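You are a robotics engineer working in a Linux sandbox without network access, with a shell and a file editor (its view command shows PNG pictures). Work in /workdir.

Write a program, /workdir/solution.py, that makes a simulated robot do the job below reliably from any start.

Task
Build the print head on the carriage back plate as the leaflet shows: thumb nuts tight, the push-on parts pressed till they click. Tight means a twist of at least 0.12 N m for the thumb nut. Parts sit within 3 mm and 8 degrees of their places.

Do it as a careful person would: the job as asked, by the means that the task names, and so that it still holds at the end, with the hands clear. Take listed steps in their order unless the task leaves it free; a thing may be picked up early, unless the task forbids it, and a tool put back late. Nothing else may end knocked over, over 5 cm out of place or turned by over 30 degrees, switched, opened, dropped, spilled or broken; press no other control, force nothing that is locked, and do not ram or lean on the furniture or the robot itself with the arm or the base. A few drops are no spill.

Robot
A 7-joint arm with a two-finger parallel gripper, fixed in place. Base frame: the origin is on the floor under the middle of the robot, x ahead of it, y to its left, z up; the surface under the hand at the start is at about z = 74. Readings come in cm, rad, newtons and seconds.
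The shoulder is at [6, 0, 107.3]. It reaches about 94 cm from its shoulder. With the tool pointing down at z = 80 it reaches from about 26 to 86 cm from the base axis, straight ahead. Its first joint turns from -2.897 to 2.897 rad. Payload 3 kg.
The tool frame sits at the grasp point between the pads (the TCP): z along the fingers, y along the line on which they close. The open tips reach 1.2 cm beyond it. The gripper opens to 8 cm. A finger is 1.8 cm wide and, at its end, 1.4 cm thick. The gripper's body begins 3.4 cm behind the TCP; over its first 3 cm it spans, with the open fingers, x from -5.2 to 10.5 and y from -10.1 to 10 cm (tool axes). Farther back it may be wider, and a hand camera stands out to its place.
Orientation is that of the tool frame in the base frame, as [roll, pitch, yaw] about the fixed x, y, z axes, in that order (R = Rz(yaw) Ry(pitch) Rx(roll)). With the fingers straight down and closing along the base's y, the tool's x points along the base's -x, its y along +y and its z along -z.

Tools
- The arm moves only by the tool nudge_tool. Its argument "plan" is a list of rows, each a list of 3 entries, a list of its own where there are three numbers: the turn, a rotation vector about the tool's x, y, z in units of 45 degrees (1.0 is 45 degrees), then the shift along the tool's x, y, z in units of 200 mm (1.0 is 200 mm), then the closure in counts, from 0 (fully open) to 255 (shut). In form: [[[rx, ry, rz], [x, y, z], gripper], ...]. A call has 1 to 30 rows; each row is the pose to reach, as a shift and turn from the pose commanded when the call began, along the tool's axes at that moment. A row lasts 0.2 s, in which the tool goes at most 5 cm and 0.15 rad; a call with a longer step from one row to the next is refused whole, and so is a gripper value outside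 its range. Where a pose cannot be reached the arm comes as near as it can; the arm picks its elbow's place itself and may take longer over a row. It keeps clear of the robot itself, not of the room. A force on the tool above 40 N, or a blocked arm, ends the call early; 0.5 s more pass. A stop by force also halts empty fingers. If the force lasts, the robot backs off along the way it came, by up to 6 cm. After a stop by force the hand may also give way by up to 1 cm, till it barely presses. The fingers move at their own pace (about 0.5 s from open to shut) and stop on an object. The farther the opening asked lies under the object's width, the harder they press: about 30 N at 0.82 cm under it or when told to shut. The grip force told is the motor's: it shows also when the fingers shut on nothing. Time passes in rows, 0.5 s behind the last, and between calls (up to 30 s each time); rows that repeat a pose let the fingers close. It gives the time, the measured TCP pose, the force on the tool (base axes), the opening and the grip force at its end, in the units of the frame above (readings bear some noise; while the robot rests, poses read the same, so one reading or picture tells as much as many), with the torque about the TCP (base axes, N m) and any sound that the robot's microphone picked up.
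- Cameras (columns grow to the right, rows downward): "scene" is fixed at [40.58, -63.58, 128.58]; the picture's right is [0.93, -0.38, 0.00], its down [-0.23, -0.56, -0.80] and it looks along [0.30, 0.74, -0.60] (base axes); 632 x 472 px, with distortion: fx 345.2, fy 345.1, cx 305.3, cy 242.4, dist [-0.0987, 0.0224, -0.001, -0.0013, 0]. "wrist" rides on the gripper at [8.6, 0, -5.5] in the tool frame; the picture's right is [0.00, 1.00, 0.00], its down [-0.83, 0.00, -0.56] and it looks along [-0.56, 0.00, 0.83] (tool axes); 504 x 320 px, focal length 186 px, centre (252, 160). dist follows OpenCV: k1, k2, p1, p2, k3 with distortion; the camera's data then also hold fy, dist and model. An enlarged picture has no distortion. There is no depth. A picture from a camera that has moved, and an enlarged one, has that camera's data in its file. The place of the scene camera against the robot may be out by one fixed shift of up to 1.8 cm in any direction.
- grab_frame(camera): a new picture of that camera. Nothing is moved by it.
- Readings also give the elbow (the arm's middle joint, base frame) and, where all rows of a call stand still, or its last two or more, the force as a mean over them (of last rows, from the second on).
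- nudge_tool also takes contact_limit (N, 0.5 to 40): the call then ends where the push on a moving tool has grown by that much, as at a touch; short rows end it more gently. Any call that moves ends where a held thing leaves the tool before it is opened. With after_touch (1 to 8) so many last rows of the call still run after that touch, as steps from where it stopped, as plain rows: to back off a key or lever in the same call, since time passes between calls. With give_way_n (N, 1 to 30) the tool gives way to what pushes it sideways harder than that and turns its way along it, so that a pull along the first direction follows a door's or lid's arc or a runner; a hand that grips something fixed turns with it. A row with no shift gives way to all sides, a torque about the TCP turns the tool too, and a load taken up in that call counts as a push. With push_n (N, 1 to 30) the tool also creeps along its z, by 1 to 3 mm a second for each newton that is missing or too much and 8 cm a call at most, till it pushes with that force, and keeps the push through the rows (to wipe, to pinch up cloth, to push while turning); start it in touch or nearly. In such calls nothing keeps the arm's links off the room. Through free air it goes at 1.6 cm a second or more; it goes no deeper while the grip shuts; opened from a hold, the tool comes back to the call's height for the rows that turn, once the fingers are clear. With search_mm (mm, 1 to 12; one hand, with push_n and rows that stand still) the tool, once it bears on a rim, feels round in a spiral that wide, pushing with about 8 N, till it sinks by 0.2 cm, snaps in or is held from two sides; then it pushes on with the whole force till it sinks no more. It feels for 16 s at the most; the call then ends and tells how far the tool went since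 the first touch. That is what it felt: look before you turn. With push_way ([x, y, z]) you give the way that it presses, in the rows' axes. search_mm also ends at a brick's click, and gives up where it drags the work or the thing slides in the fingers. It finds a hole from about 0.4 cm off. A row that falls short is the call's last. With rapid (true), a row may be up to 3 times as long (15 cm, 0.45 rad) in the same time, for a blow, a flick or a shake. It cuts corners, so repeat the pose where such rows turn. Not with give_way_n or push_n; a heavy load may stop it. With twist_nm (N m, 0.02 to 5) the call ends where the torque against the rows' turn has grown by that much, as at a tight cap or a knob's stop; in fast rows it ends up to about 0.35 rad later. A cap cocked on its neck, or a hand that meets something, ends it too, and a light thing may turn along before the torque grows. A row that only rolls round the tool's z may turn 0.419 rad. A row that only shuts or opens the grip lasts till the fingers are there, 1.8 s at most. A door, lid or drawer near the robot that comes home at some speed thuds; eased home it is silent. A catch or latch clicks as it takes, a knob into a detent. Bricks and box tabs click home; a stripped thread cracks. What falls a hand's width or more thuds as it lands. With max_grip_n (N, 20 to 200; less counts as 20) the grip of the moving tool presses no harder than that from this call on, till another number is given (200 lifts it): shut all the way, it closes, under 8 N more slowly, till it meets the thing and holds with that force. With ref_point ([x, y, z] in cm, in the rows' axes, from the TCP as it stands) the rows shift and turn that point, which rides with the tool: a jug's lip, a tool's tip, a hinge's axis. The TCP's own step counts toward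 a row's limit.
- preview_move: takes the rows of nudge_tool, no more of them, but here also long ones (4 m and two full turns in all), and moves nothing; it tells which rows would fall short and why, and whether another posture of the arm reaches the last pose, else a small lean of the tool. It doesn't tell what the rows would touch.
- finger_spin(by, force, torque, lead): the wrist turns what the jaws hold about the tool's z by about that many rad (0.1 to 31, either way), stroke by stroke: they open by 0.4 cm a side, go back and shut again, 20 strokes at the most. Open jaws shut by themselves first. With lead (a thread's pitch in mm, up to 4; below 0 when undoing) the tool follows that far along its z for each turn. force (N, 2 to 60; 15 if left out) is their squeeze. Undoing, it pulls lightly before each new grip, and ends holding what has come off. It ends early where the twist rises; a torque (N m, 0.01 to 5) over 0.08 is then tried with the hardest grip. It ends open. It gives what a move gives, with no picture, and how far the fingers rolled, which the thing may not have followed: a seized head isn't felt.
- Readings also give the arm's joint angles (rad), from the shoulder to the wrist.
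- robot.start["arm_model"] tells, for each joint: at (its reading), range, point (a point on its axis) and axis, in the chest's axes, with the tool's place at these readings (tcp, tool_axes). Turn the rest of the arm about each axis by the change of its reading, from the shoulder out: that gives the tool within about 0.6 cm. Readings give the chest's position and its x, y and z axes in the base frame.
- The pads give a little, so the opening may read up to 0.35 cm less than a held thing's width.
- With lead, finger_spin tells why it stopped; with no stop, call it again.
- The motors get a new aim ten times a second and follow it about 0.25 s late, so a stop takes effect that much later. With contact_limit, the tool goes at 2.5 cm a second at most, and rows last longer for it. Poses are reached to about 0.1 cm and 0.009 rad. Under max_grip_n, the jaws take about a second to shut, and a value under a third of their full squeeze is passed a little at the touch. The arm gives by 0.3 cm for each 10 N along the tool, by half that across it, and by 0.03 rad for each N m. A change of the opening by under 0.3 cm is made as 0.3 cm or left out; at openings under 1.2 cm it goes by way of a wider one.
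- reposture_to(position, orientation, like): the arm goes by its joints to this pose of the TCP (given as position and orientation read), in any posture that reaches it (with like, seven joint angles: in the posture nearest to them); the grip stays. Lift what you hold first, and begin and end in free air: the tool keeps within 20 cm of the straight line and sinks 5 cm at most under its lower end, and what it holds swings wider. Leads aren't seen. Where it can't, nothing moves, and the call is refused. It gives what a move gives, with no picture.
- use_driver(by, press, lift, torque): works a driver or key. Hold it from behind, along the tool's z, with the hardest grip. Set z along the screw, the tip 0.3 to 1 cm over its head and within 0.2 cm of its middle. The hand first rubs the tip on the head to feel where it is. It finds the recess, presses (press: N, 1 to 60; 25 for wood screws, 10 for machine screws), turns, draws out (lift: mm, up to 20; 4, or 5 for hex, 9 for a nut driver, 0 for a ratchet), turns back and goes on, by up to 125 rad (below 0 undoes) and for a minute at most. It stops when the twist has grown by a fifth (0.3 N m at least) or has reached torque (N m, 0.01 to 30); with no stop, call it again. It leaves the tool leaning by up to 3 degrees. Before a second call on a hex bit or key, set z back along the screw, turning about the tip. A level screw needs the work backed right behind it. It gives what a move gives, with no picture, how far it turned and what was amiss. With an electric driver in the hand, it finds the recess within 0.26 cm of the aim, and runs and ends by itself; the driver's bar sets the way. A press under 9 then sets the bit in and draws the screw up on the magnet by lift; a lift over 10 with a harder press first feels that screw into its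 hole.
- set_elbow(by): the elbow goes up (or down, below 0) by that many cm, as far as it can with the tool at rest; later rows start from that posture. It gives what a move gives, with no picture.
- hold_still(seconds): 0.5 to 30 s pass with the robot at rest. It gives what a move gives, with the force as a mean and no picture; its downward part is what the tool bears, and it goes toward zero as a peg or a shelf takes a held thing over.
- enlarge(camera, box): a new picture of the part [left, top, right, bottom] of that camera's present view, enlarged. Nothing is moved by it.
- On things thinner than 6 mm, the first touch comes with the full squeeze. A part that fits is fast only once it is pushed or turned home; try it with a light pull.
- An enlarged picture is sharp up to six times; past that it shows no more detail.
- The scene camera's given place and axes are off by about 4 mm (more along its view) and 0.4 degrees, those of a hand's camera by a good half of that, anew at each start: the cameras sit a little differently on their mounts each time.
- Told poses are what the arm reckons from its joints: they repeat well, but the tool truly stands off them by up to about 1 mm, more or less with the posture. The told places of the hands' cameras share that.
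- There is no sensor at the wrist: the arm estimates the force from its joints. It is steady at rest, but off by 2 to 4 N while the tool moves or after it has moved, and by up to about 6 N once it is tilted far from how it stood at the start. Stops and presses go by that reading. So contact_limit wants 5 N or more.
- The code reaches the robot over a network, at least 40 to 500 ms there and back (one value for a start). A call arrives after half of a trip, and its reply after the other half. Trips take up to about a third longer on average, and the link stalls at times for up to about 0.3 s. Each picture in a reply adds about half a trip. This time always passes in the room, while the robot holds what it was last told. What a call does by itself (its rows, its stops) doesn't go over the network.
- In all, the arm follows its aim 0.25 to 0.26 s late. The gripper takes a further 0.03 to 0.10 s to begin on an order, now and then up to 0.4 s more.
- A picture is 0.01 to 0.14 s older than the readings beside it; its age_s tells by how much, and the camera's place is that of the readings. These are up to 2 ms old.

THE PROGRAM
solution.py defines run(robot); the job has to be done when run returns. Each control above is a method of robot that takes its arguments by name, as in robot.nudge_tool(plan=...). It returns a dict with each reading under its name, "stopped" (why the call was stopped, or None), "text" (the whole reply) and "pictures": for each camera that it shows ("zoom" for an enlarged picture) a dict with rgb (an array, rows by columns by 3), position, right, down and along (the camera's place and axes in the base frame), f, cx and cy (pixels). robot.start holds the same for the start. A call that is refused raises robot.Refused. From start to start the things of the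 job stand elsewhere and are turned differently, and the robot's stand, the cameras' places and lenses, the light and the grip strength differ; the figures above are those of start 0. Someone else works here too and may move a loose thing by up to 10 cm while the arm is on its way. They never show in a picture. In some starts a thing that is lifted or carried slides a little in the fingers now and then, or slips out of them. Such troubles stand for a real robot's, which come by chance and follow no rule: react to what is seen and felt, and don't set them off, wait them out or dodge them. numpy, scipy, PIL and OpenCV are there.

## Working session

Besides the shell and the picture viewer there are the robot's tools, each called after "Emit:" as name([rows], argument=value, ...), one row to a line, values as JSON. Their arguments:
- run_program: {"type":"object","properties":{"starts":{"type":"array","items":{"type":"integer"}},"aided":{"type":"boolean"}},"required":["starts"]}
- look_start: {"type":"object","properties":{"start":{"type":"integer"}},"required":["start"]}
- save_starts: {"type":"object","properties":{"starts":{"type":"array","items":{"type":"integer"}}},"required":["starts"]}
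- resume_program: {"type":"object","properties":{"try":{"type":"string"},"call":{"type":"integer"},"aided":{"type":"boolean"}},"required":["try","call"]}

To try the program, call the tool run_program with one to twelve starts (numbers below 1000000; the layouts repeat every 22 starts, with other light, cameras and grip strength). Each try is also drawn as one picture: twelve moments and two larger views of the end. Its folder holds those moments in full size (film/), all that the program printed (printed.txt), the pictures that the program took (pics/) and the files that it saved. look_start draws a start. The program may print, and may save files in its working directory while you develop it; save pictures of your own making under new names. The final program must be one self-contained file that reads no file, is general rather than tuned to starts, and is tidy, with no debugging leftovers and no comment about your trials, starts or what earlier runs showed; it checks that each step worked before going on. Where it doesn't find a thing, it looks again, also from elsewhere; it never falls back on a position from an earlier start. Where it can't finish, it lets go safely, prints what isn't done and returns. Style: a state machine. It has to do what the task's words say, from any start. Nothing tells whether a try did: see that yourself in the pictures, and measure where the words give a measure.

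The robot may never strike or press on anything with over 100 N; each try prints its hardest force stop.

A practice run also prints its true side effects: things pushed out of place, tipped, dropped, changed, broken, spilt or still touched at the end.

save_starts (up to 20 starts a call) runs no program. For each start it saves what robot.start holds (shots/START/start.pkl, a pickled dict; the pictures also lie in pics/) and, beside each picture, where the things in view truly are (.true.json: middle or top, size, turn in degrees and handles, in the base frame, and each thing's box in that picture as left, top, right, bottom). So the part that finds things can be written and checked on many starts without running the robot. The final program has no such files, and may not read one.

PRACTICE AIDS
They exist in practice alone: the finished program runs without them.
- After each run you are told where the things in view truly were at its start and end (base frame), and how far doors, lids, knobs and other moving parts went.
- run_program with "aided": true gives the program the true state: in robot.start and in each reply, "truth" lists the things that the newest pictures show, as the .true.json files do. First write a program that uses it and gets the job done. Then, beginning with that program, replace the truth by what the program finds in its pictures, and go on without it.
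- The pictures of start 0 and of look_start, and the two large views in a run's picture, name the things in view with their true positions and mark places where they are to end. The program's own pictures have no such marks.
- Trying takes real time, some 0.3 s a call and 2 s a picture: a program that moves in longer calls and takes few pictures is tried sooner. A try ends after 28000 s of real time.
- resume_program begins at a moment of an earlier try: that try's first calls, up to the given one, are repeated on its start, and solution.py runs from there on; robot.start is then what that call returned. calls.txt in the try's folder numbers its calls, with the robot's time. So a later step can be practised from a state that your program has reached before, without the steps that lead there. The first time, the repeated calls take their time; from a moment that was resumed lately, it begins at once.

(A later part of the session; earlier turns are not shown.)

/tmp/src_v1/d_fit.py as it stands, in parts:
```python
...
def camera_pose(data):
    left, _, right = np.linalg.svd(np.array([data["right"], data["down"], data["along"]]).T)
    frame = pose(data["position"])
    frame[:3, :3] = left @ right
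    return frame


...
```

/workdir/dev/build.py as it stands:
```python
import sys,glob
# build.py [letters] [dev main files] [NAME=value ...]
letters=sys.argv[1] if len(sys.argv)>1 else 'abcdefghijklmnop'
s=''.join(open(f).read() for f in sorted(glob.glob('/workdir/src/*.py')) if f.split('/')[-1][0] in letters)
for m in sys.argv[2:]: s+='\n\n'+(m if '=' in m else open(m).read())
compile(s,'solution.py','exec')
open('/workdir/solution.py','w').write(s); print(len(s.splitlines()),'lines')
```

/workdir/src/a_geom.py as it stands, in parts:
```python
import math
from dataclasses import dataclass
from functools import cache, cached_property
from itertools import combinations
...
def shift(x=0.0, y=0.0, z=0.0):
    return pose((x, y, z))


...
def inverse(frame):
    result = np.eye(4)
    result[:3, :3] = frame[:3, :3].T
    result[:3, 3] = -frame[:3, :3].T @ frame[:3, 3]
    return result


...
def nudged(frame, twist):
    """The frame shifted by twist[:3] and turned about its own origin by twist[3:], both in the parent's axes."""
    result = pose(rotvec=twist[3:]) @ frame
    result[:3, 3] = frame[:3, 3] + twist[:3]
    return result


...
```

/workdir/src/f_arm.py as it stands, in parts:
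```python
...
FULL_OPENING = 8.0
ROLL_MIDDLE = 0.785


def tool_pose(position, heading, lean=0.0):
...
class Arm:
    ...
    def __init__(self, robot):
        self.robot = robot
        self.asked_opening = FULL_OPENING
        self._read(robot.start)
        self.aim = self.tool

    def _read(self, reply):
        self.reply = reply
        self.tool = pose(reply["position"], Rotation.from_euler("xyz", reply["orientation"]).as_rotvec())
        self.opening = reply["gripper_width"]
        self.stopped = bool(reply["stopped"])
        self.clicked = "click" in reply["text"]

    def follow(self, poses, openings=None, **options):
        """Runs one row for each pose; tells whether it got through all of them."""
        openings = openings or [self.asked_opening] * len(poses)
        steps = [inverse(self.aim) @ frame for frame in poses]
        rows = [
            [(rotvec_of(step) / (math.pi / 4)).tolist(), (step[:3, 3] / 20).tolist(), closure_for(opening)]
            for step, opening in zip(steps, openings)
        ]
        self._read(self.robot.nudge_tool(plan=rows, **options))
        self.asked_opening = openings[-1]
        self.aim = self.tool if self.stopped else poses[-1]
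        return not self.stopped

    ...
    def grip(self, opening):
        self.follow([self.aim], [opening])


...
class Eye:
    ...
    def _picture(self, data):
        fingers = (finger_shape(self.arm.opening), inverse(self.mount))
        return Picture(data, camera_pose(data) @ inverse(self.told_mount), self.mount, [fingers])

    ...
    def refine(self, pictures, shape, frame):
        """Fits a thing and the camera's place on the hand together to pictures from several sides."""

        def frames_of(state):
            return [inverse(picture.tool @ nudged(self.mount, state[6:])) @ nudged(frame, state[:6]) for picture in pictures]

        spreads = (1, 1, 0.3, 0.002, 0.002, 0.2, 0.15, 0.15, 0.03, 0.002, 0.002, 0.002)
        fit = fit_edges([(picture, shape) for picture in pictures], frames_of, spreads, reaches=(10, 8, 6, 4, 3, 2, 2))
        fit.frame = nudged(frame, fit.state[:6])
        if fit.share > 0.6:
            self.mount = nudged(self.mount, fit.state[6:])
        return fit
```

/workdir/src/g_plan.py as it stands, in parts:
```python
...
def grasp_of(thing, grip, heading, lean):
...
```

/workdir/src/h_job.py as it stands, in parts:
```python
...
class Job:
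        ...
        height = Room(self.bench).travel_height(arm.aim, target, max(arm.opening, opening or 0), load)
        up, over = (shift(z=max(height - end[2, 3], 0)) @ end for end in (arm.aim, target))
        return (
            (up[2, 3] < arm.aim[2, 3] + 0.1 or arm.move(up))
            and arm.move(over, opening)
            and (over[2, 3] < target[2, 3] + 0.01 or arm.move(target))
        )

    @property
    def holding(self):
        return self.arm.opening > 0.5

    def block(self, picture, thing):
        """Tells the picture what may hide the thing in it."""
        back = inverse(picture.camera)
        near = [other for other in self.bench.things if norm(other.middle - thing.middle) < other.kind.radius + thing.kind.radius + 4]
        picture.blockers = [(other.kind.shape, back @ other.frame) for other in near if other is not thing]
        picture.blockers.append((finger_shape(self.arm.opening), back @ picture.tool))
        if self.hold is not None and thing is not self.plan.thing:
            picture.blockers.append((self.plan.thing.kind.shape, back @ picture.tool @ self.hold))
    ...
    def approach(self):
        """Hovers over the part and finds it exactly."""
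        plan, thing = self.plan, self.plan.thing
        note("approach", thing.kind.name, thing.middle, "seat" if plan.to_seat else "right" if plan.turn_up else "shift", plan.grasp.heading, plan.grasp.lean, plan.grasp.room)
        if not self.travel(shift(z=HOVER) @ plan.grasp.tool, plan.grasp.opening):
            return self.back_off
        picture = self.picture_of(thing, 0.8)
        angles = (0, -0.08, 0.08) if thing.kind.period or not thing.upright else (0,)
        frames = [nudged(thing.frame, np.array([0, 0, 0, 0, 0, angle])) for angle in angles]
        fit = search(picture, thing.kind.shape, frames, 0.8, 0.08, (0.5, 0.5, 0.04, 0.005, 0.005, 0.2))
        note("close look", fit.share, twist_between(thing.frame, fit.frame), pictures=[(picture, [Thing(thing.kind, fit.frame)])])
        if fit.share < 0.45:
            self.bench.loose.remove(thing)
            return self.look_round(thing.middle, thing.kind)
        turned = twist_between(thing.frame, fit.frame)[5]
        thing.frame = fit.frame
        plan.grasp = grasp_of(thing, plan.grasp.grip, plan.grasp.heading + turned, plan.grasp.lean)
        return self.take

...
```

View /tmp/m.png

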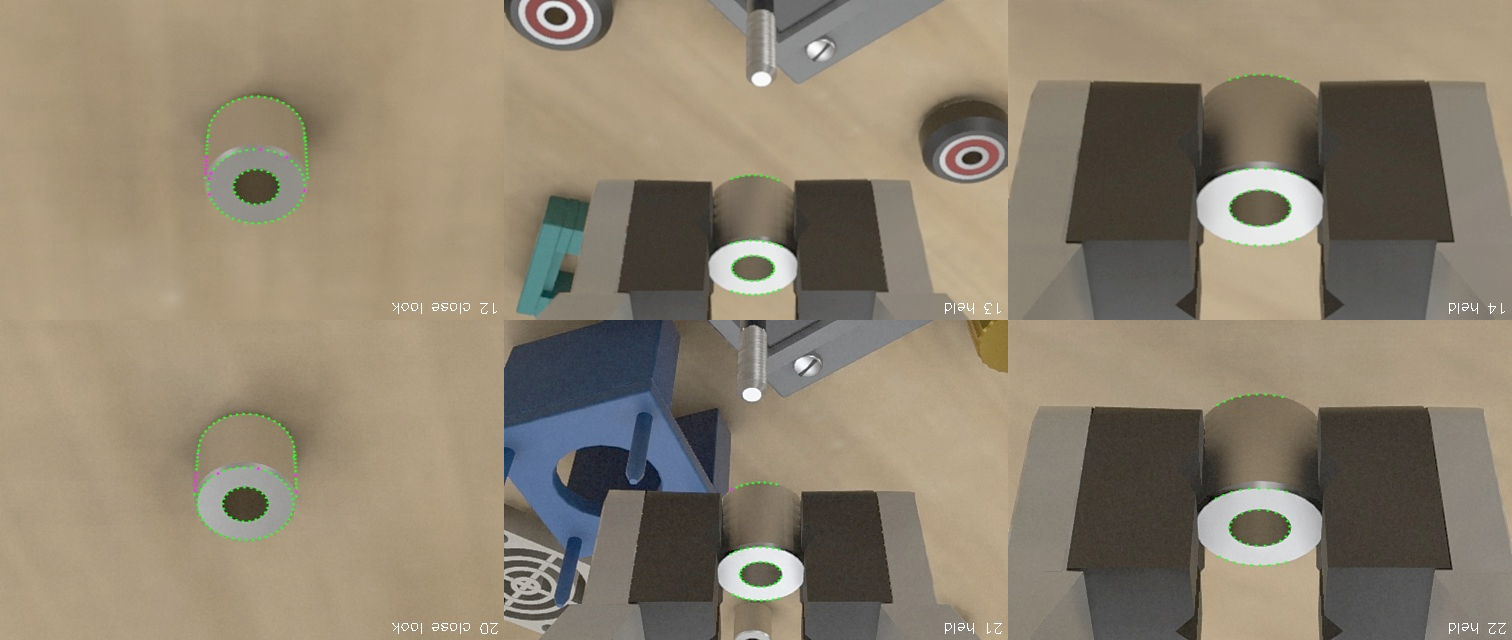

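```bash
cd /workdir; for s in 0 1; do grep -E "^#|joint angles|^position" runs/015_start$s/replies.txt | head -36 | paste - - - | cut -c1-200; done
```

```text
#1 nudge_tool {'plan': 1}	position: [51.89, -12.0, 108.92]	joint angles: [0.014, -0.241, -0.253, 2.281, -0.068, 1.094, -0.204]
#6 nudge_tool {'plan': 10}	position: [60.42, 16.52, 84.96]	joint angles: [0.333, 0.403, -0.038, 2.155, 0.03, 0.581, 1.283]
#8 nudge_tool {'plan': 12}	position: [60.5, 16.52, 85.01]	joint angles: [0.07, 0.414, 0.22, 2.149, -0.159, 0.593, -0.091]
#10 nudge_tool {'plan': 12}	position: [60.4, 16.57, 84.88]	joint angles: [-0.199, 0.459, 0.485, 2.14, -0.354, 0.621, -1.457]
#12 nudge_tool {'plan': 16}	position: [42.23, 39.5, 93.49]	joint angles: [0.424, 0.168, 0.407, 2.255, -0.101, 0.733, 0.899]
#14 nudge_tool {'plan': 6}	position: [42.13, 16.43, 93.55]	joint angles: [0.227, -0.225, 0.209, 2.716, 0.082, 0.644, 0.363]
#16 nudge_tool {'plan': 6}	position: [42.19, -6.59, 93.63]	joint angles: [-0.052, -0.314, -0.14, 2.803, -0.066, 0.649, -0.138]
#18 nudge_tool {'plan': 5}	position: [60.26, -6.5, 93.51]	joint angles: [-0.007, 0.183, -0.113, 2.215, 0.03, 0.747, -0.143]
#20 nudge_tool {'plan': 6}	position: [60.27, 16.44, 93.48]	joint angles: [0.255, 0.236, 0.042, 2.14, -0.026, 0.771, 0.316]
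#22 nudge_tool {'plan': 6}	position: [60.24, 39.46, 93.43]	joint angles: [0.515, 0.518, 0.133, 1.702, -0.087, 0.93, 0.686]
#24 nudge_tool {'plan': 4}	position: [75.38, 39.45, 94.6]	joint angles: [0.485, 0.916, 0.075, 1.014, -0.133, 1.112, 0.579]
#26 nudge_tool {'plan': 6}	position: [78.22, 16.5, 93.54]	joint angles: [0.175, 0.742, 0.07, 1.321, -0.051, 1.073, 0.248]
#1 nudge_tool {'plan': 1}	position: [39.28, 28.49, 101.83]	joint angles: [0.698, -0.262, 0.009, 2.503, 0.003, 0.901, 0.707]
#7 nudge_tool {'plan': 10}	position: [60.46, 6.37, 85.03]	joint angles: [0.351, 0.368, -0.227, 2.224, 0.157, 0.569, 1.192]
#9 nudge_tool {'plan': 12}	position: [60.47, 6.33, 85.11]	joint angles: [0.084, 0.356, 0.031, 2.227, -0.017, 0.56, -0.195]
#11 nudge_tool {'plan': 12}	position: [60.44, 6.36, 85.06]	joint angles: [-0.18, 0.372, 0.286, 2.225, -0.194, 0.567, -1.562]
#13 nudge_tool {'plan': 14}	position: [42.36, 29.41, 93.47]	joint angles: [0.323, -0.024, 0.36, 2.492, 0.003, 0.668, 0.686]
#15 nudge_tool {'plan': 6}	position: [42.21, 6.44, 93.49]	joint angles: [0.117, -0.311, 0.065, 2.808, 0.035, 0.637, 0.15]
#17 nudge_tool {'plan': 6}	position: [42.24, -16.64, 93.6]	joint angles: [-0.157, -0.225, -0.288, 2.71, -0.098, 0.646, -0.36]
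#19 nudge_tool {'plan': 5}	position: [60.29, -16.6, 93.51]	joint angles: [-0.08, 0.243, -0.22, 2.133, 0.073, 0.778, -0.346]
#21 nudge_tool {'plan': 6}	position: [60.38, 6.43, 93.42]	joint angles: [0.183, 0.187, -0.066, 2.211, 0.014, 0.747, 0.115]
#23 nudge_tool {'plan': 6}	position: [60.39, 29.35, 93.5]	joint angles: [0.475, 0.368, 0.021, 1.936, -0.012, 0.843, 0.508]
#25 nudge_tool {'plan': 5}	position: [78.46, 29.29, 93.54]	joint angles: [0.384, 0.939, 0.002, 0.974, -0.003, 1.227, 0.389]
#27 nudge_tool {'plan': 6}	position: [78.27, 6.27, 93.51]	joint angles: [0.112, 0.686, -0.033, 1.417, 0.026, 1.035, 0.075]
```

```bash
cd /workdir; python3 - <<'E'
import re
def sub(p,a,b):
    s=open(p).read(); assert s.count(a)==1,(p,a,s.count(a)); open(p,'w').write(s.replace(a,b))
f='src/f_arm.py'
sub(f,'''        self.asked_opening = FULL_OPENING
        self._read(robot.start)''','''        self.asked_opening = FULL_OPENING
        self.offset = np.eye(4)  # from the told pose to the true middle of the fingers
        self._read(robot.start)''')
sub(f,'''Rotation.from_euler("xyz", reply["orientation"]).as_rotvec())''','''Rotation.from_euler("xyz", reply["orientation"]).as_rotvec()) @ self.offset''')
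sub(f,'''    def follow(self, poses,''','''    def correct(self, change):
        self.offset, self.tool, self.aim = self.offset @ change, self.tool @ change, self.aim @ change

    def follow(self, poses,''')
sub(f,"steps = [inverse(self.aim) @ frame for frame in poses]","steps = [self.offset @ inverse(self.aim) @ frame @ inverse(self.offset) for frame in poses]")
sub(f,'''        self.follow([self.aim], [opening])
''','''        for _ in range(3):
            if self.follow([self.aim], [opening], max_grip_n=GENTLE_CLOSING):
                break
''')
sub(f,"ROLL_MIDDLE = 0.785\n","ROLL_MIDDLE = 0.785\nGENTLE_CLOSING = 100  # N; more than the fingers have, but they close slowly under any limit\n")
sub(f,"camera_pose(data) @ inverse(self.told_mount), self.mount","camera_pose(data) @ inverse(self.told_mount) @ self.arm.offset, self.mount")
sub(f,'''"""Fits a thing and the camera's place on the hand together to pictures from several sides."""''','''"""Fits a thing and the true place of the hand together to pictures from several sides."""''')
sub(f,'''            self.mount = nudged(self.mount, fit.state[6:])
''','''            self.arm.correct(shift(*fit.state[6:8]))
            self.mount = nudged(self.mount, fit.state[6:] * (0, 0, 1, 1, 1, 1))
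''')
g='src/g_plan.py'
sub(g,'''    @property
    def hold(self):
        return inverse(self.grasp.tool) @ self.thing.frame
''','''    def __post_init__(self):
        self.hold = inverse(self.grasp.tool) @ self.thing.frame
''')
h='src/h_job.py'
sub(h,'''        plan.grasp = grasp_of(thing, plan.grasp.grip, plan.grasp.heading + turned, plan.grasp.lean)
''','''        self.plan = replace(plan, grasp=grasp_of(thing, plan.grasp.grip, plan.grasp.heading + turned, plan.grasp.lean))
''')
sub('src/a_geom.py',"from dataclasses import dataclass\n","from dataclasses import dataclass, replace\n")
E
python3 dev/build.py abcdefgh dev/m_note.py SKIP_NUTS=True; grep scan runs/015_start1/log.txt | head -9 | cut -c1-420
```

```text
1927 lines
22 scan [40.45 29.57 74.01] [('thumb nut', [51.3, 16.6, 74.7], 1.0), ('thumb nut', [51.7, 25.0, 74.6], 0.96)] [('fan', [48.0, 9.0, 75.0]), ('wheel', [48.0, 10.0, 75.0])] #0
25 scan [40.40 6.57 74.01] [('fan', [47.8, 7.4, 74.5], 0.88), ('wheel', [37.2, 5.8, 74.5], 0.81), ('wheel', [39.2, -0.9, 74.5], 0.64)] [('front plate', [52.0, -10.0, 75.0]), ('hot end', [37.0, 6.0, 75.0]), ('hot end', [39.0, -1.0, 75.0]), ('guard', [37.0, 6.0, 75.0]), ('fan', [37.0, 6.0, 75.0]), ('fan', [39.0, -1.0, 75.0])] #1
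30 scan [40.35 -16.43 74.01] [('green duct', [51.1, -25.0, 75.1], 0.79)] [('front plate', [51.0, -11.0, 75.0]), ('hot end', [53.0, -31.0, 75.0]), ('hot end', [53.0, -33.0, 75.0])] #2
34 scan [58.35 -16.47 74.01] [('front plate', [55.3, -10.7, 75.4], 0.88), ('wheel', [68.7, -7.7, 74.5], 0.56), ('spacer', [67.2, -16.1, 74.5], 0.88)] [('hot end', [53.0, -31.0, 75.0]), ('hot end', [66.0, -7.0, 75.0]), ('hot end', [70.0, -31.0, 75.0]), ('hot end', [63.0, -33.0, 75.0]), ('guard', [69.0, -7.0, 75.0]), ('fan', [55.0, -32.0, 75.0]), ('wheel', [68.0, -31.0, 75.0]), ('thumb nut', [69.0, -22.0, 75.0]), ('yel
39 scan [58.40 6.53 74.01] [('wheel', [68.4, 26.9, 74.5], 0.83), ('thumb nut', [60.3, 16.1, 74.7], 0.94), ('thumb nut', [69.5, 19.5, 74.6], 0.97)] [('hot end', [66.0, -7.0, 75.0]), ('shroud', [69.0, 14.0, 75.0]), ('fan', [69.0, 13.0, 75.0]), ('wheel', [69.0, 11.0, 75.0]), ('wheel', [68.0, 14.0, 75.0]), ('spacer', [71.0, -8.0, 75.0]), ('spacer', [71.0, 16.0, 75.0])] #4
43 scan [58.45 29.53 74.01] [('spacer', [60.9, 26.3, 74.5], 0.89)] [('shroud', [69.0, 12.0, 75.0]), ('fan', [68.0, 13.0, 75.0])] #5
47 scan [76.45 29.49 74.01] [('guard', [76.3, 16.7, 74.4], 0.96), ('spacer', [72.5, 22.8, 74.5], 0.81)] [('shroud', [70.0, 15.0, 75.0]), ('spacer', [83.0, 27.0, 75.0]), ('spacer', [83.0, 47.0, 75.0]), ('spacer', [82.0, 20.0, 75.0]), ('spacer', [82.0, 33.0, 75.0])] #6
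50 scan [76.40 6.49 74.01] [('shroud', [69.3, 13.1, 76.3], 0.91), ('clamp', [77.0, 9.3, 74.5], 0.84), ('wheel', [77.6, 3.6, 74.5], 0.76), ('spacer', [72.2, 2.6, 74.5], 0.83), ('spacer', [67.5, -6.6, 74.5], 0.65)] [('guard', [71.0, -8.0, 75.0]), ('fan', [78.0, 4.0, 75.0]), ('clamp', [75.0, 10.0, 75.0]), ('wheel', [67.0, -6.0, 75.0]), ('wheel', [71.0, -7.0, 75.0]), ('spacer', [71.0, -8.0, 75.0]), ('spacer', [82.0, 26.0
54 scan [76.35 -16.51 74.01] [('yellow duct', [69.6, -22.7, 75.1], 0.85)] [('hot end', [70.0, -31.0, 75.0]), ('guard', [70.0, -7.0, 75.0]), ('wheel', [69.0, -31.0, 75.0]), ('wheel', [70.0, -8.0, 75.0]), ('thumb nut', [70.0, -23.0, 75.0]), ('spacer', [71.0, -8.0, 75.0]), ('spacer', [69.0, -7.0, 75.0]), ('spacer', [83.0, -14.0, 75.0]), ('spacer', [83.0, -27.0, 75.0])] #8
```

Emit:
run_program(starts=[0,1,3])

```text
start 0: the program ran to its end; ended at 514 s after 309 calls; force stops 0; side effects: none; picture: runs/016_start0/film.png
truly, at the start (base frame, cm): wheel spacer middle [65.1, 37.4, 74.5], turned 125.0 degrees; carriage wheel middle [71.0, 15.3, 74.5], turned 64.0 degrees; wheel spacer middle [50.1, 25.6, 74.5], turned -38.0 degrees; carriage wheel middle [70.8, 36.2, 74.5], turned -80.0 degrees; carriage wheel middle [63.9, 29.5, 74.5], turned -84.0 degrees; wheel spacer middle [51.2, 7.8, 74.5], turned -139.0 degrees; carriage wheel middle [68.6, 19.9, 74.5], turned -171.0 degrees; carriage front plate middle [61.5, -7.8, 75.4], turned -106.0 degrees; hot end middle [76.7, 2.1, 75.1], turned -21.0 degrees; hot end fan middle [69.0, 4.1, 74.5], turned 12.0 degrees; thumb nut middle [61.0, 35.8, 74.6], turned -86.0 degrees; thumb nut middle [46.1, 27.1, 74.6], turned 101.0 degrees; thumb nut middle [75.8, 12.3, 74.6], turned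 -102.0 degrees; thumb nut middle [74.1, 42.4, 74.6], turned 163.0 degrees; hot end clamp middle [75.4, 26.8, 74.5], turned 32.0 degrees; fan shroud middle [76.5, 17.4, 76.3], turned -87.0 degrees
truly, at the end (base frame, cm): carriage wheel middle [57.5, 11.9, 76.9], turned 111.0 degrees; carriage front plate middle [61.1, 16.8, 78.9], turned -103.0 degrees; hot end middle [76.7, 2.1, 75.1], turned -21.0 degrees; hot end fan middle [69.0, 4.1, 74.5], turned 12.0 degrees; thumb nut middle [65.5, 20.6, 79.9], turned 146.0 degrees; thumb nut middle [63.5, 11.6, 79.9], turned -23.0 degrees; thumb nut middle [57.9, 10.8, 79.2], turned 174.0 degrees; thumb nut middle [57.8, 21.9, 79.1], turned -12.0 degrees; hot end clamp middle [75.4, 26.8, 74.5], turned 32.0 degrees; fan shroud middle [58.5, -1.7, 76.3], turned -91.0 degrees; fan guard middle [40.6, 18.2, 74.4], turned -84.0 degrees; yellow air duct middle [76.0, -10.5, 75.1], turned -17.0 degrees; green air duct middle [82.8, -11.2, 75.1], turned 1.0 degrees; carriage back plate middle [61.6, 16.7, 77.3], turned -103.0 degrees; print head leaflet middle [91.9, 16.5, 87.3], turned -90.0 degrees; fan cover middle [61.5, -22.5, 76.9], turned -180.0 degrees
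gave up: the hand does not get at the hot end  
done 13 real 1271 cpu 22

start 1: the program ran to its end; ended at 491 s after 271 calls; force stops 0; side effects: none; picture: runs/016_start1/film.png
truly, at the start (base frame, cm): carriage wheel middle [37.3, 5.7, 74.5], turned 111.0 degrees; carriage wheel middle [39.3, -0.9, 74.5], turned 16.0 degrees; wheel spacer middle [67.4, -16.1, 74.5], turned 67.0 degrees; carriage wheel middle [77.7, 3.6, 74.5], turned -68.0 degrees; carriage wheel middle [68.5, 26.9, 74.5], turned 4.0 degrees; carriage front plate middle [55.4, -10.7, 75.4], turned -92.0 degrees; hot end middle [68.4, -7.3, 75.1], turned -100.0 degrees; hot end fan middle [48.0, 7.4, 74.5], turned -120.0 degrees; thumb nut middle [69.6, 19.5, 74.6], turned 4.0 degrees; thumb nut middle [60.4, 16.1, 74.7], turned 3.0 degrees; thumb nut middle [51.4, 16.6, 74.6], turned 85.0 degrees; thumb nut middle [51.9, 25.0, 74.6], turned -110.0 degrees; hot end clamp middle [77.1, 9.3, 74.5], turned -32.0 degrees; fan shroud middle [69.4, 13.0, 76.3], turned -107.0 degrees; fan guard middle [76.4, 16.7, 74.4], turned 17.0 degrees; yellow air duct middle [69.7, -22.7, 75.1], turned 158.0 degrees
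truly, at the end (base frame, cm): carriage front plate middle [60.5, 6.5, 78.4], turned -90.0 degrees; hot end middle [61.2, 6.5, 79.2], turned -91.0 degrees; hot end fan middle [48.0, 7.4, 74.5], turned -120.0 degrees; thumb nut middle [57.9, 12.0, 79.3], turned -136.0 degrees; thumb nut middle [57.9, 0.8, 79.3], turned -159.0 degrees; thumb nut middle [63.9, 1.8, 79.3], turned -46.0 degrees; thumb nut middle [63.9, 11.0, 79.3], turned 135.0 degrees; hot end clamp middle [77.1, 9.3, 74.5], turned -32.0 degrees; fan shroud middle [69.4, 13.0, 76.3], turned -107.0 degrees; fan guard middle [76.4, 16.7, 74.4], turned 17.0 degrees; yellow air duct middle [69.7, -22.7, 75.1], turned 158.0 degrees; green air duct middle [51.3, -25.0, 75.1], turned -160.0 degrees; carriage back plate middle [60.9, 6.4, 76.7], turned -90.0 degrees; print head leaflet middle [91.9, 6.5, 87.3], turned -90.0 degrees; fan cover middle [61.5, -32.5, 76.9], turned -180.0 degrees
gave up: the hand does not get at the clamp  
done 14 real 569 cpu 27

start 3: the program ran to its end; ended at 482 s after 285 calls; force stops 1, the hardest at 40 N; side effects: head nut is still touched; picture: runs/016_start3/film.png
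truly, at the start (base frame, cm): carriage wheel middle [25.0, 39.3, 74.5], turned -51.0 degrees; carriage wheel middle [27.3, 56.0, 74.5], turned 80.0 degrees; carriage wheel middle [21.2, 43.5, 74.5], turned -123.0 degrees; carriage wheel middle [30.8, 59.3, 74.5], turned 135.0 degrees; carriage front plate middle [50.2, 27.5, 75.4], turned -60.0 degrees; hot end middle [36.4, 30.5, 75.1], turned -27.0 degrees; hot end fan middle [34.9, 39.4, 74.5], turned -46.0 degrees; thumb nut middle [51.2, 41.5, 74.6], turned -21.0 degrees; thumb nut middle [30.3, 45.8, 74.6], turned 47.0 degrees; thumb nut middle [22.1, 51.6, 74.6], turned -119.0 degrees; hot end clamp middle [39.8, 72.4, 74.5], turned -92.0 degrees; fan shroud middle [56.5, 58.4, 76.3], turned 101.0 degrees; fan guard middle [32.2, 81.6, 74.4], turned 24.0 degrees; yellow air duct middle [72.2, 44.5, 75.1], turned -1.0 degrees; green air duct middle [58.8, 41.8, 75.1], turned 147.0 degrees
truly, at the end (base frame, cm): wheel spacer middle [51.0, 38.6, 76.0], turned -87.0 degrees; wheel spacer middle [48.1, 33.3, 75.2], turned 69.0 degrees; carriage wheel middle [50.9, 38.4, 77.0], turned -145.0 degrees; carriage wheel middle [48.0, 33.2, 76.2], turned 127.0 degrees; carriage front plate middle [45.0, 38.4, 78.4], turned -38.0 degrees; hot end middle [36.4, 30.5, 75.1], turned -27.0 degrees; hot end fan middle [34.9, 39.4, 74.5], turned -46.0 degrees; thumb nut middle [50.7, 38.2, 79.7], turned -126.0 degrees; thumb nut middle [39.0, 39.8, 78.9], turned -14.0 degrees; thumb nut middle [43.5, 43.9, 79.8], turned 134.0 degrees; thumb nut middle [47.8, 32.9, 78.9], turned -37.0 degrees; fan shroud middle [56.5, 58.4, 76.3], turned 101.0 degrees; yellow air duct middle [72.2, 44.5, 75.1], turned -1.0 degrees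; green air duct middle [58.8, 41.8, 75.1], turned 147.0 degrees; carriage back plate middle [45.5, 39.0, 76.8], turned -38.0 degrees; fan cover middle [70.0, 24.0, 76.9], turned -135.0 degrees
gave up: the arm was blocked {'stops so far': '1, the hardest at 40 N'} row 1: the force on the tool passed its limit at 40 N (the readings are from after the sto
done 12 real 865 cpu 25
```

```bash
cd /workdir; cut -c1-220 runs/016_start1/log.txt | grep -v "scan\|close look" | head -150
```

```text
1 jig guess [.32 .31] [87.72 17.47 74.24] 1.52
1 jig guess [.61 .89] [60.49 6.40 74.07] -1.57
17 jig [60.39 6.53 74.01] -1.57 [.85 .90 .86] [-.10 .13 -.06 -.000 .000 -.000] [.12 .05 -.00 -.001 -.000 -.000] [8.70 .09 -5.45] 0.10
54 gone spacer [67.60 -6.88 74.50] 0.44
54 gone spacer [69.30 -7.32 74.50] 0.42
54 survey 20 ['clamp', 'fan', 'front plate', 'green duct', 'guard', 'shroud', 'spacer', 'spacer', 'spacer', 'spacer', 'spacer', 'thumb nut', 'thumb nut', 'thumb nut', 'thumb nut', 'wheel', 'wheel', 'wheel', 'wheel', 'yel
-- call 30 real 50
54 approach spacer [68.27 -6.78 74.50] shift 6.02 0.00 0.00
-- call 41 real 65
74 approach spacer [67.20 -16.12 74.50] seat 0.52 0.00 1.40
84 gripped 1.09 38.80 [.00 .02 -.01 .002 -.001 -.000]
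89 held 0.96 [.03 .01 -.02 -.000 -.005 -.000] [.06 .04 .01] #15
89 base back plate 0.96 [46.00] [-.01 -.03 -.00 -.000 .000 .000] #16
92 over [.04 .05 .08 -.002 -.001 -.001]
95 insert 4.08 of 4.07 [.01 .05 4.08 -.002 -.001 -.003] [1.70 .50 .50]  row 9: touch
102 search 3.23 [.04 .04 3.23 .002 -.002 -.003] [-.10 -.40 1.90] {'the tool went since the first touch': [-0.05, -0.05, -0.84]} row 5: it sank and bears again, or is held from two sides
104 press 12 3.03 [.20 .09 3.03 .003 -.004 -.003] [.00 -.50 7.20]  
106 press 18 1.53 [.06 .05 1.53 .002 -.002 -.001] [-.10 -1.40 5.90]  
108 press 24 -0.09 [.09 -.02 -.09 .001 -.003 -.001] [-5.70 -4.80 18.30]  
112 CHECK spacer 0.85 [.05 .03 .01 .003 -.002 -.000] #17
-- call 59 real 99
112 approach spacer [60.92 26.23 74.50] seat 1.31 0.00 1.40
121 gripped 1.05 38.60 [.03 -.01 .01 -.003 .003 -.004]
126 held 1.00 [.09 .00 -.03 -.000 -.004 -.000] [.06 .04 .01] #19
126 base back plate 0.96 [49.00] [.06 .08 -.00 .000 .000 -.000] #20
128 over [.05 -.03 .01 .005 .002 -.005]
131 insert 4.00 of 4.07 [.04 -.04 4.00 .005 .002 -.005] [-1.20 -.80 .40]  row 8: touch
140 search 0.06 [-.18 -.23 .06 .004 -.007 .003] [.20 1.40 .10] {'the tool went since the first touch': [-0.18, -0.17, 0.0]} row 5: it sank and bears again, or is held from two sides
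143 CHECK spacer 0.89 [-.15 -.20 .08 .000 -.003 -.000] #21
-- call 74 real 133
143 approach spacer [72.16 2.61 74.50] seat 1.05 0.00 1.00
153 gripped 1.09 39.20 [-.04 -.05 -.01 .005 -.001 -.005]
156 held 1.00 [.12 .00 -.01 -.000 -.002 .000] [.06 .04 .01] #23
156 base back plate 0.91 [68.00] [-.12 -.13 -.00 -.000 -.000 .004] #24
158 over [-.02 -.03 .03 -.001 .002 .002]
162 insert 2.60 of 4.07 [-.03 .01 2.60 -.001 .002 .002] [.10 .00 2.80]  row 14: touch
164 press 12 1.37 [.05 -.03 1.37 -.001 .002 .002] [-.10 -.70 1.50]  
166 press 18 0.04 [.07 .03 .04 -.002 -.002 .004] [-3.00 -2.30 14.60]  
169 CHECK spacer 0.87 [.09 .10 .05 .002 -.003 -.000] #25
-- call 90 real 156
169 approach spacer [72.49 22.81 74.50] seat 0.52 0.00 1.40
179 gripped 1.05 39.20 [.05 -.02 .05 -.000 -.003 -.002]
182 held 1.00 [.03 .01 -.03 -.000 -.002 .000] [.05 .04 .01] #27
182 base back plate 0.95 [74.00] [.02 .09 .00 -.000 .000 -.004] #28
184 over [.01 -.03 -.07 -.004 .006 -.002]
190 insert 0.05 of 4.07 [.03 -.04 .05 -.003 .005 -.002] [-.30 -.40 2.40]  row 23: touch
193 CHECK spacer 0.90 [.06 .04 .06 .002 -.003 -.000] #29
-- call 104 real 179
193 approach wheel [39.16 -.86 74.50] seat 0.79 0.00 1.40
202 gripped 2.26 39.10 [.04 -.02 .02 .005 -.002 .003]
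206 held 0.97 [.06 .00 -.01 .001 -.000 -.000] [.03 .02 .00] #31
206 base back plate 0.96 [48.00] [.04 .02 -.00 -.000 .000 .000] #32
208 over [.02 .02 -.01 -.003 .001 .002]
212 insert 1.59 of 3.07 [.04 -.05 1.59 -.005 .002 .002] [-.20 -2.10 3.60]  row 14: touch
214 press 12 1.59 [.05 -.04 1.59 -.004 -.000 .001] [-1.20 -4.00 10.90]  
216 press 18 1.59 [.12 -.03 1.59 -.005 -.002 .002] [-2.90 -3.60 16.60]  
218 press 24 -0.00 [.07 -.06 -.00 -.004 -.001 .002] [-5.80 -5.00 17.00]  
222 CHECK wheel 0.98 [.03 .02 .03 .000 -.000 -.000] #33
-- call 121 real 208
222 approach wheel [37.21 5.78 74.50] seat 1.05 0.00 1.40
232 gripped 2.30 39.20 [.04 -.00 -.02 .003 -.001 -.006]
236 held 0.97 [.08 .01 -.02 -.000 -.001 .000] [.03 .02 .00] #35
236 base back plate 0.96 [49.00] [.09 .04 -.00 -.000 -.000 -.001] #36
238 over [.03 .05 -.04 .001 -.002 -.002]
241 insert 3.10 of 3.07 [.03 .05 3.10 .001 -.002 -.002] [.60 -.10 1.10]  row 8: touch
247 search 0.05 [-.07 -.26 .05 .001 -.002 -.002] [.40 -.80 1.60] {'the tool went since the first touch': [-0.17, -0.31, -3.05]} row 5: it sank and bears again, or is held from two sides
250 CHECK wheel 0.96 [-.07 -.19 .05 .002 -.001 -.000] #37
-- call 136 real 233
250 approach wheel [68.38 26.92 74.50] seat 1.31 0.00 1.40
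260 gripped 2.26 38.70 [.03 .01 -.03 -.002 .000 -.002]
263 held 0.97 [.14 .01 -.02 .001 -.001 .000] [.03 .02 .00] #39
263 base back plate 0.98 [42.00] [-.09 -.15 .00 .000 .000 .000] #40
265 over [.04 .04 -.01 .005 -.004 .005]
268 insert 3.10 of 3.07 [.09 .02 3.10 .004 -.004 .005] [-1.30 -.50 3.40]  row 7: touch
274 search 0.05 [-.01 -.17 .05 .005 -.002 .006] [-.70 .80 2.90] {'the tool went since the first touch': [-0.16, -0.2, -3.05]} row 5: it sank and bears again, or is held from two sides
276 CHECK wheel 0.97 [-.01 -.03 .02 .001 -.001 -.000] #41
-- call 151 real 257
276 approach wheel [77.61 3.58 74.50] seat 0.00 0.00 0.20
287 gripped 2.26 38.90 [.00 -.02 -.05 .001 -.002 .004]
291 held 0.97 [.00 .00 -.01 .000 .000 -.000] [.03 .02 .01] #43
291 base back plate 0.91 [46.00] [-.00 -.01 -.00 -.000 -.000 -.000] #44
293 over [.02 .10 .02 -.003 .004 -.006]
295 insert 3.12 of 3.07 [.03 .06 3.12 -.003 .004 -.006] [-1.20 .10 1.30]  row 8: touch
301 search 0.05 [-.10 -.14 .05 -.000 .001 -.003] [.10 -.60 3.10] {'the tool went since the first touch': [-0.13, -0.2, -3.05]} row 5: it sank and bears again, or is held from two sides
304 CHECK wheel 0.94 [-.07 -.04 .04 .001 -.001 -.000] #45
307 base back plate 0.84 [200.00] [-.07 .02 -.01 -.000 .000 .001] #46
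-- call 168 real 284
307 approach front plate [55.31 -10.67 75.36] seat -0.04 0.00 1.40
318 gripped 3.86 38.90 [.03 -.04 -.02 -.001 -.004 .001]
321 held 0.81 [-.01 .00 -.01 .001 -.004 .000] [.01 .01 .00] #48
321 base back plate 0.71 [7.00] [-.33 -.24 -.00 .000 -.000 -.000] #49
323 over [-.03 -.04 -.07 -.007 -.001 .000]
326 insert 2.05 of 2.02 [.04 .01 2.05 -.002 -.003 .002] [-.50 .50 1.40]  row 8: touch
332 search -0.01 [.33 .21 -.01 -.001 -.005 -.011] [.50 .60 3.30] {'the tool went since the first touch': [0.28, 0.21, -2.06]} row 5: it sank and bears again, or is held from two sides
335 CHECK front plate 0.87 [.36 .23 -.02 .000 -.001 -.008] #50
-- call 183 real 312
335 approach thumb nut [51.77 25.02 74.65] seat 1.31 0.00 1.40
346 gripped 1.87 39.40 [.05 .04 .03 -.002 .001 .006]
350 held 0.99 [.04 .01 .06 -.000 -.009 -.000] [.04 .03 .01] #52
350 base back plate 1.00 [34.00] [-.06 .02 .00 -.000 .000 -.000] #53
352 over [.03 -.04 .03 .001 -.002 -.003]
355 insert 0.47 of 0.92 [.03 -.03 .47 .002 -.001 -.003] [-.30 .10 2.60]  row 13: touch
359 started 1.72 1.50 -2.55 1.87 [2.00 2.70 1.10]  
361 CHECK thumb nut 0.39 [.28 -.15 .18 -.019 -.032 .000] #54
-- call 198 real 360
361 approach thumb nut [51.29 16.62 74.65] seat 1.57 0.00 1.40
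374 gripped 1.87 39.80 [.03 -.00 .01 -.001 -.002 -.001]
377 held 0.97 [.07 .01 .02 .000 -.010 .000] [.04 .03 .01] #56
377 base back plate 1.00 [34.00] [.06 -.00 -.00 .000 -.000 -.000] #57
380 over [-.02 -.01 -.05 -.002 -.003 -.003]
383 insert 0.50 of 0.92 [.04 -.03 .50 .001 -.001 -.003] [-.10 -.50 1.90]  row 12: touch
386 started 1.51 1.80 -2.55 1.87 [1.10 3.00 1.60]  
389 CHECK thumb nut 0.41 [.28 -.19 .18 -.026 -.028 .000] #58
-- call 213 real 410
389 approach thumb nut [69.47 19.46 74.65] seat 1.57 0.00 1.40
401 gripped 1.87 38.90 [.05 -.03 -.02 -.002 .004 -.000]
405 held 1.00 [.08 -.00 .03 -.000 -.009 -.000] [.04 .03 .01] #60
405 base back plate 1.00 [34.00] [.01 -.01 .00 .000 .000 -.001] #61
407 over [-.01 -.00 -.01 .002 .001 .004]
410 insert 0.48 of 0.92 [.05 -.02 .48 .001 -.001 .004] [.50 -.40 2.60]  row 12: touch
414 started 1.92 2.55 -2.55 1.87 [-.60 2.40 .50]  
417 CHECK thumb nut 0.35 [.16 -.29 .13 -.026 -.016 .000] #62
-- call 228 real 465
417 approach thumb nut [60.32 16.13 74.65] shift 1.57 -0.28 1.40
430 gripped 1.87 38.90 [.02 .03 .01 .002 -.003 .001]
435 held 0.59 [.17 .00 .04 .000 .012 .000] [.04 .03 .01] #64
439 set down [60.39 24.53 75.97] True 1.80 -0.01 [-.10 -1.50 1.20] [-.01 -.02 1.00]
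-- call 241 real 487
441 approach thumb nut [60.27 24.42 74.65] seat 1.31 0.00 1.40
450 gripped 1.87 38.80 [.00 -.04 -.03 -.000 -.002 -.005]
453 held 0.97 [.03 .01 .05 .000 -.012 .000] [.04 .03 .01] #66
453 base back plate 1.00 [34.00] [.04 -.04 .00 -.000 .000 .000] #67
455 over [.04 .02 .02 .000 .001 -.000]
459 insert 0.51 of 0.92 [.03 -.03 .51 .001 .000 -.001] [-.70 -.10 2.90]  row 13: touch
462 started 1.53 2.00 -2.55 1.87 [-1.20 2.70 .70]  
465 CHECK thumb nut 0.46 [.24 -.05 .21 -.011 -.029 -.000] #68
467 base front plate 0.86 [635.00] [-.05 .05 -.01 .000 .000 .004] #69
-- call 257 real 537
467 approach hot end [68.23 -7.27 75.08] seat -0.18 0.00 1.40
477 gripped 2.07 38.80 [.02 .02 -.04 .003 -.003 .003]
480 held 0.81 [-.08 -.01 -.01 -.000 -.003 -.010] [.03 .02 .00] #71
480 base front plate 0.91 [54.00] [.00 .00 -.02 .000 .000 .000] #72
483 over [.06 .05 .06 .002 .001 -.001]
487 insert 0.03 of 1.30 [.10 .05 .03 .002 .003 -.001] [-3.00 .00 8.00]  
490 CHECK hot end 0.84 [.06 .09 .02 -.000 .002 -.008] #73
-- call 271 real 569
```

```bash
cd /workdir; cut -c1-200 runs/016_start0/log.txt | grep -v "scan\|close look\|gripped\|^--\|approach" | sed 's/row 5: it sank and bears again, or is held from two sides/sank/; s/the tool went since the first touch/went/' | head -90
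```

```text
1 jig guess [.61 .86] [60.48 16.57 73.99] -1.57
11 jig [60.59 16.49 74.03] -1.57 [.85 .90 .84] [.11 -.09 .04 -.001 .001 .000] [-.09 -.02 .00 .001 -.001 .000] [8.59 .04 -5.50] 0.10
36 survey 20 ['clamp', 'fan', 'front plate', 'green duct', 'guard', 'hot end', 'shroud', 'spacer', 'spacer', 'spacer', 'spacer', 'thumb nut', 'thumb nut', 'thumb nut', 'thumb nut', 'wheel', 'wheel', '
49 held 1.00 [-.15 -.01 -.02 .000 -.013 -.000] [.05 .03 .01] #10
49 base back plate 0.94 [50.00] [.00 -.00 -.00 -.000 -.000 .001] #11
50 over [-.01 .05 -.06 .002 -.005 -.006]
52 insert 4.04 of 4.07 [.09 .01 4.04 .001 -.003 -.006] [.00 -.50 1.90]  row 9: touch
63 search -0.03 [.01 .04 -.03 .004 .001 -.003] [.10 -1.40 .20] {'went': [-0.1, 0.03, -4.08]} sank
65 CHECK spacer 0.87 [.00 -.12 .07 .006 -.007 -.000] #12
74 held 0.98 [-.03 -.02 -.06 -.000 -.002 .000] [.06 .04 .01] #14
74 base back plate 0.90 [48.00] [-.05 -.07 -.00 -.000 -.000 -.000] #15
75 over [.02 .02 .03 -.001 -.004 -.005]
80 insert 0.04 of 4.07 [.04 .06 .04 -.001 -.004 -.003] [-1.40 -.70 5.40]  
83 CHECK spacer 0.83 [.08 -.02 .07 .003 -.005 -.000] #16
94 held 1.00 [-.24 -.01 -.05 -.000 -.005 -.000] [.06 .04 .01] #18
94 base back plate 0.90 [52.00] [.11 -.00 -.00 -.000 -.000 .000] #19
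95 over [.02 .01 .05 .004 -.003 .001]
97 insert 4.08 of 4.07 [.04 .01 4.08 .003 -.000 .001] [.50 -.60 2.30]  row 8: touch
114 search 4.08 [.12 -.33 4.08 .009 -.007 -.011] [1.40 1.50 7.80] {'went': [0.09, -0.33, -0.01]} 
115 held 1.00 [-.01 -.00 .00 -.000 -.002 -.000] [.05 .03 .01] #20
115 base back plate 0.90 [50.00] [-.06 .13 -.00 -.000 -.000 .000] #21
116 over [-.05 -.02 -.17 -.000 .005 .011]
118 insert 4.08 of 4.07 [-.07 -.02 4.08 -.002 .006 .011] [.20 .40 1.90]  row 6: touch
125 search 0.00 [.01 .12 .00 .001 .000 .011] [-.40 -.10 .70] {'went': [0.06, 0.13, -4.06]} sank
127 CHECK spacer 0.80 [.10 -.06 .04 .006 .001 -.000] #22
136 held 1.00 [-.10 -.01 -.04 .000 -.009 .000] [.05 .04 .01] #24
136 base back plate 0.95 [57.00] [-.02 -.02 .00 -.000 -.000 -.004] #25
137 over [-.00 .05 .02 -.002 -.003 .001]
142 insert 0.04 of 4.07 [.07 .02 .04 -.000 -.002 .001] [-2.20 -.10 4.20]  
145 CHECK spacer 0.90 [.13 -.07 .07 .005 -.006 -.000] #26
156 held 0.98 [-.13 -.01 -.01 .001 -.003 -.000] [.03 .02 .00] #28
156 base back plate 0.96 [48.00] [.06 -.04 -.00 .000 .000 .000] #29
157 over [.04 .04 .02 .003 .001 .003]
160 insert 1.59 of 3.07 [-.01 .04 1.59 .002 .004 .003] [-1.60 -.20 2.20]  row 13: touch
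162 press 12 1.57 [.07 .06 1.57 .005 -.000 .003] [-4.20 -1.70 11.80]  
163 press 18 1.57 [.11 .07 1.57 .006 -.001 .005] [-5.50 -1.00 17.50]  
165 press 24 -0.05 [.04 .10 -.05 .006 -.001 .004] [-9.00 -1.10 20.10]  
168 CHECK wheel 0.96 [.04 -.06 .04 .001 -.001 -.000] #30
177 held 0.99 [-.04 -.01 -.02 .001 -.000 .000] [.03 .02 .00] #32
177 base back plate 0.92 [50.00] [.02 -.06 -.00 .000 .000 -.001] #33
178 over [-.04 -.03 -.06 .002 -.006 -.005]
180 insert 3.08 of 3.07 [.04 -.01 3.08 .002 -.006 -.005] [-.90 -1.20 1.90]  row 8: touch
186 search 0.04 [-.15 .14 .04 -.002 -.002 -.005] [-.40 -.90 2.30] {'went': [-0.23, 0.14, -3.05]} sank
188 CHECK wheel 0.97 [-.08 .02 .05 .003 -.001 -.000] #34
198 held 0.96 [-.02 -.02 -.02 .000 -.002 -.000] [.03 .02 .00] #36
198 base back plate 0.94 [52.00] [-.07 .03 -.00 -.000 -.000 -.000] #37
199 over [.06 -.02 .05 -.003 -.000 .002]
202 insert 3.08 of 3.07 [.07 .02 3.08 -.004 .002 .002] [.60 .00 1.10]  row 9: touch
208 search 0.03 [-.01 .11 .03 -.000 -.004 .003] [.40 -.30 1.90] {'went': [-0.09, 0.11, -3.06]} sank
211 CHECK wheel 0.94 [.05 -.08 .02 .001 .001 -.000] #38
222 held 0.95 [.05 -.01 -.02 .002 .001 -.000] [.03 .02 .01] #40
222 base back plate 0.94 [89.00] [.05 -.03 -.01 .000 .000 .002] #41
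223 over [.02 -.02 .02 -.002 .001 -.005]
225 insert 3.10 of 3.07 [.01 .01 3.10 -.002 .004 -.005] [.40 -.80 1.40]  row 8: touch
231 search 0.04 [-.20 .20 .04 -.004 .003 .002] [.10 -.60 1.00] {'went': [-0.21, 0.2, -3.05]} sank
233 CHECK wheel 0.93 [-.13 .05 .03 .003 -.001 -.000] #42
236 base back plate 0.81 [200.00] [-.10 .06 -.01 -.000 .000 -.000] #43
246 held 0.82 [.03 -.00 -.03 .001 -.010 -.000] [.01 .01 .00] #45
246 base back plate 0.33 [3.00] [-.25 -.25 -.00 .000 -.000 -.000] #46
247 over [.09 -.02 .07 .004 -.003 -.006]
251 insert -0.01 of 2.02 [.12 .02 -.01 -.001 -.004 -.005] [-2.70 -.20 5.10]  
254 CHECK front plate 0.87 [.13 .01 -.01 -.000 -.002 -.006] #47
264 held 1.00 [-.24 -.01 .03 -.000 -.016 -.000] [.04 .03 .01] #49
264 base back plate 1.00 [34.00] [-.08 -.02 .00 .000 -.000 .000] #50
265 over [-.00 .09 .05 .005 -.001 -.002]
267 insert 0.86 of 0.92 [-.02 -.02 .86 .005 -.001 -.003] [-.60 -.60 1.30]  row 10: touch
284 search 0.27 [-.07 .21 .27 .002 -.000 -.012] [3.80 .90 8.30] {'went': [-0.09, 0.2, -0.59]} 
288 started 1.69 2.55 -2.55 1.89 [-1.20 -3.60 6.50]  
290 CHECK thumb nut 0.42 [.27 -.24 .13 -.020 -.017 .000] #51
301 held 0.88 [-.26 -.03 .02 -.001 -.009 -.000] [.05 .03 .01] #53
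301 base back plate 1.00 [34.00] [-.06 -.02 .00 -.000 -.000 .001] #54
302 over [.01 -.00 -.09 .000 -.004 .001]
305 insert 0.87 of 0.92 [.03 -.01 .87 .001 -.002 .001] [.40 -.50 2.60]  row 8: touch
314 search 0.42 [-.03 .11 .42 .010 -.007 .003] [.80 -1.30 2.40] {'went': [-0.1, 0.11, -0.43]} sank
317 started 1.57 1.60 -2.55 1.89 [.80 -.90 -.90]  
318 CHECK thumb nut 0.26 [-.21 .31 -.03 -.002 -.002 .000] #55
330 held 0.95 [-.18 -.01 .08 .001 -.008 -.001] [.03 .02 .00] #57
333 set down [54.59 34.49 75.91] False 1.77 0.02 [-2.20 -.20 2.90] [.00 .00 1.00]
343 held 0.99 [-.23 -.02 .07 .000 -.007 .000] [.04 .03 .01] #59
343 base back plate 1.00 [34.00] [.12 .08 .00 .000 .000 .000] #60
344 over [.05 -.00 .06 .004 -.002 .000]
346 insert 0.88 of 0.92 [.02 -.01 .88 .003 -.000 -.001] [-1.40 -2.10 1.40]  row 9: touch
358 search 0.36 [-.44 .17 .36 -.005 -.012 -.016] [.70 -1.50 .40] {'went': [-0.47, 0.19, -0.49]} sank
358 held 0.29 [.59 -.01 -.54 .000 -.117 .000] [.17 .09 .03] #61
358 held 0.80 [-.28 .01 -.13 -.000 -.321 -.000] [.05 .03 .01] #62
361 held 0.82 [.08 -.02 -.03 -.001 .045 -.001] [.04 .02 .01] #63
364 set down [46.59 28.49 75.85] True 1.88 -0.06 [.60 -1.80 1.30] [-.05 .28 .96]
374 held 1.00 [-.22 -.02 .02 .001 -.012 .000] [.04 .03 .01] #65
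374 base back plate 0.15 [34.00] [-.04 .24 -.00 -.000 -.000 .000] #66
374 over [-.02 .01 -.02 .002 -.003 .000]
```

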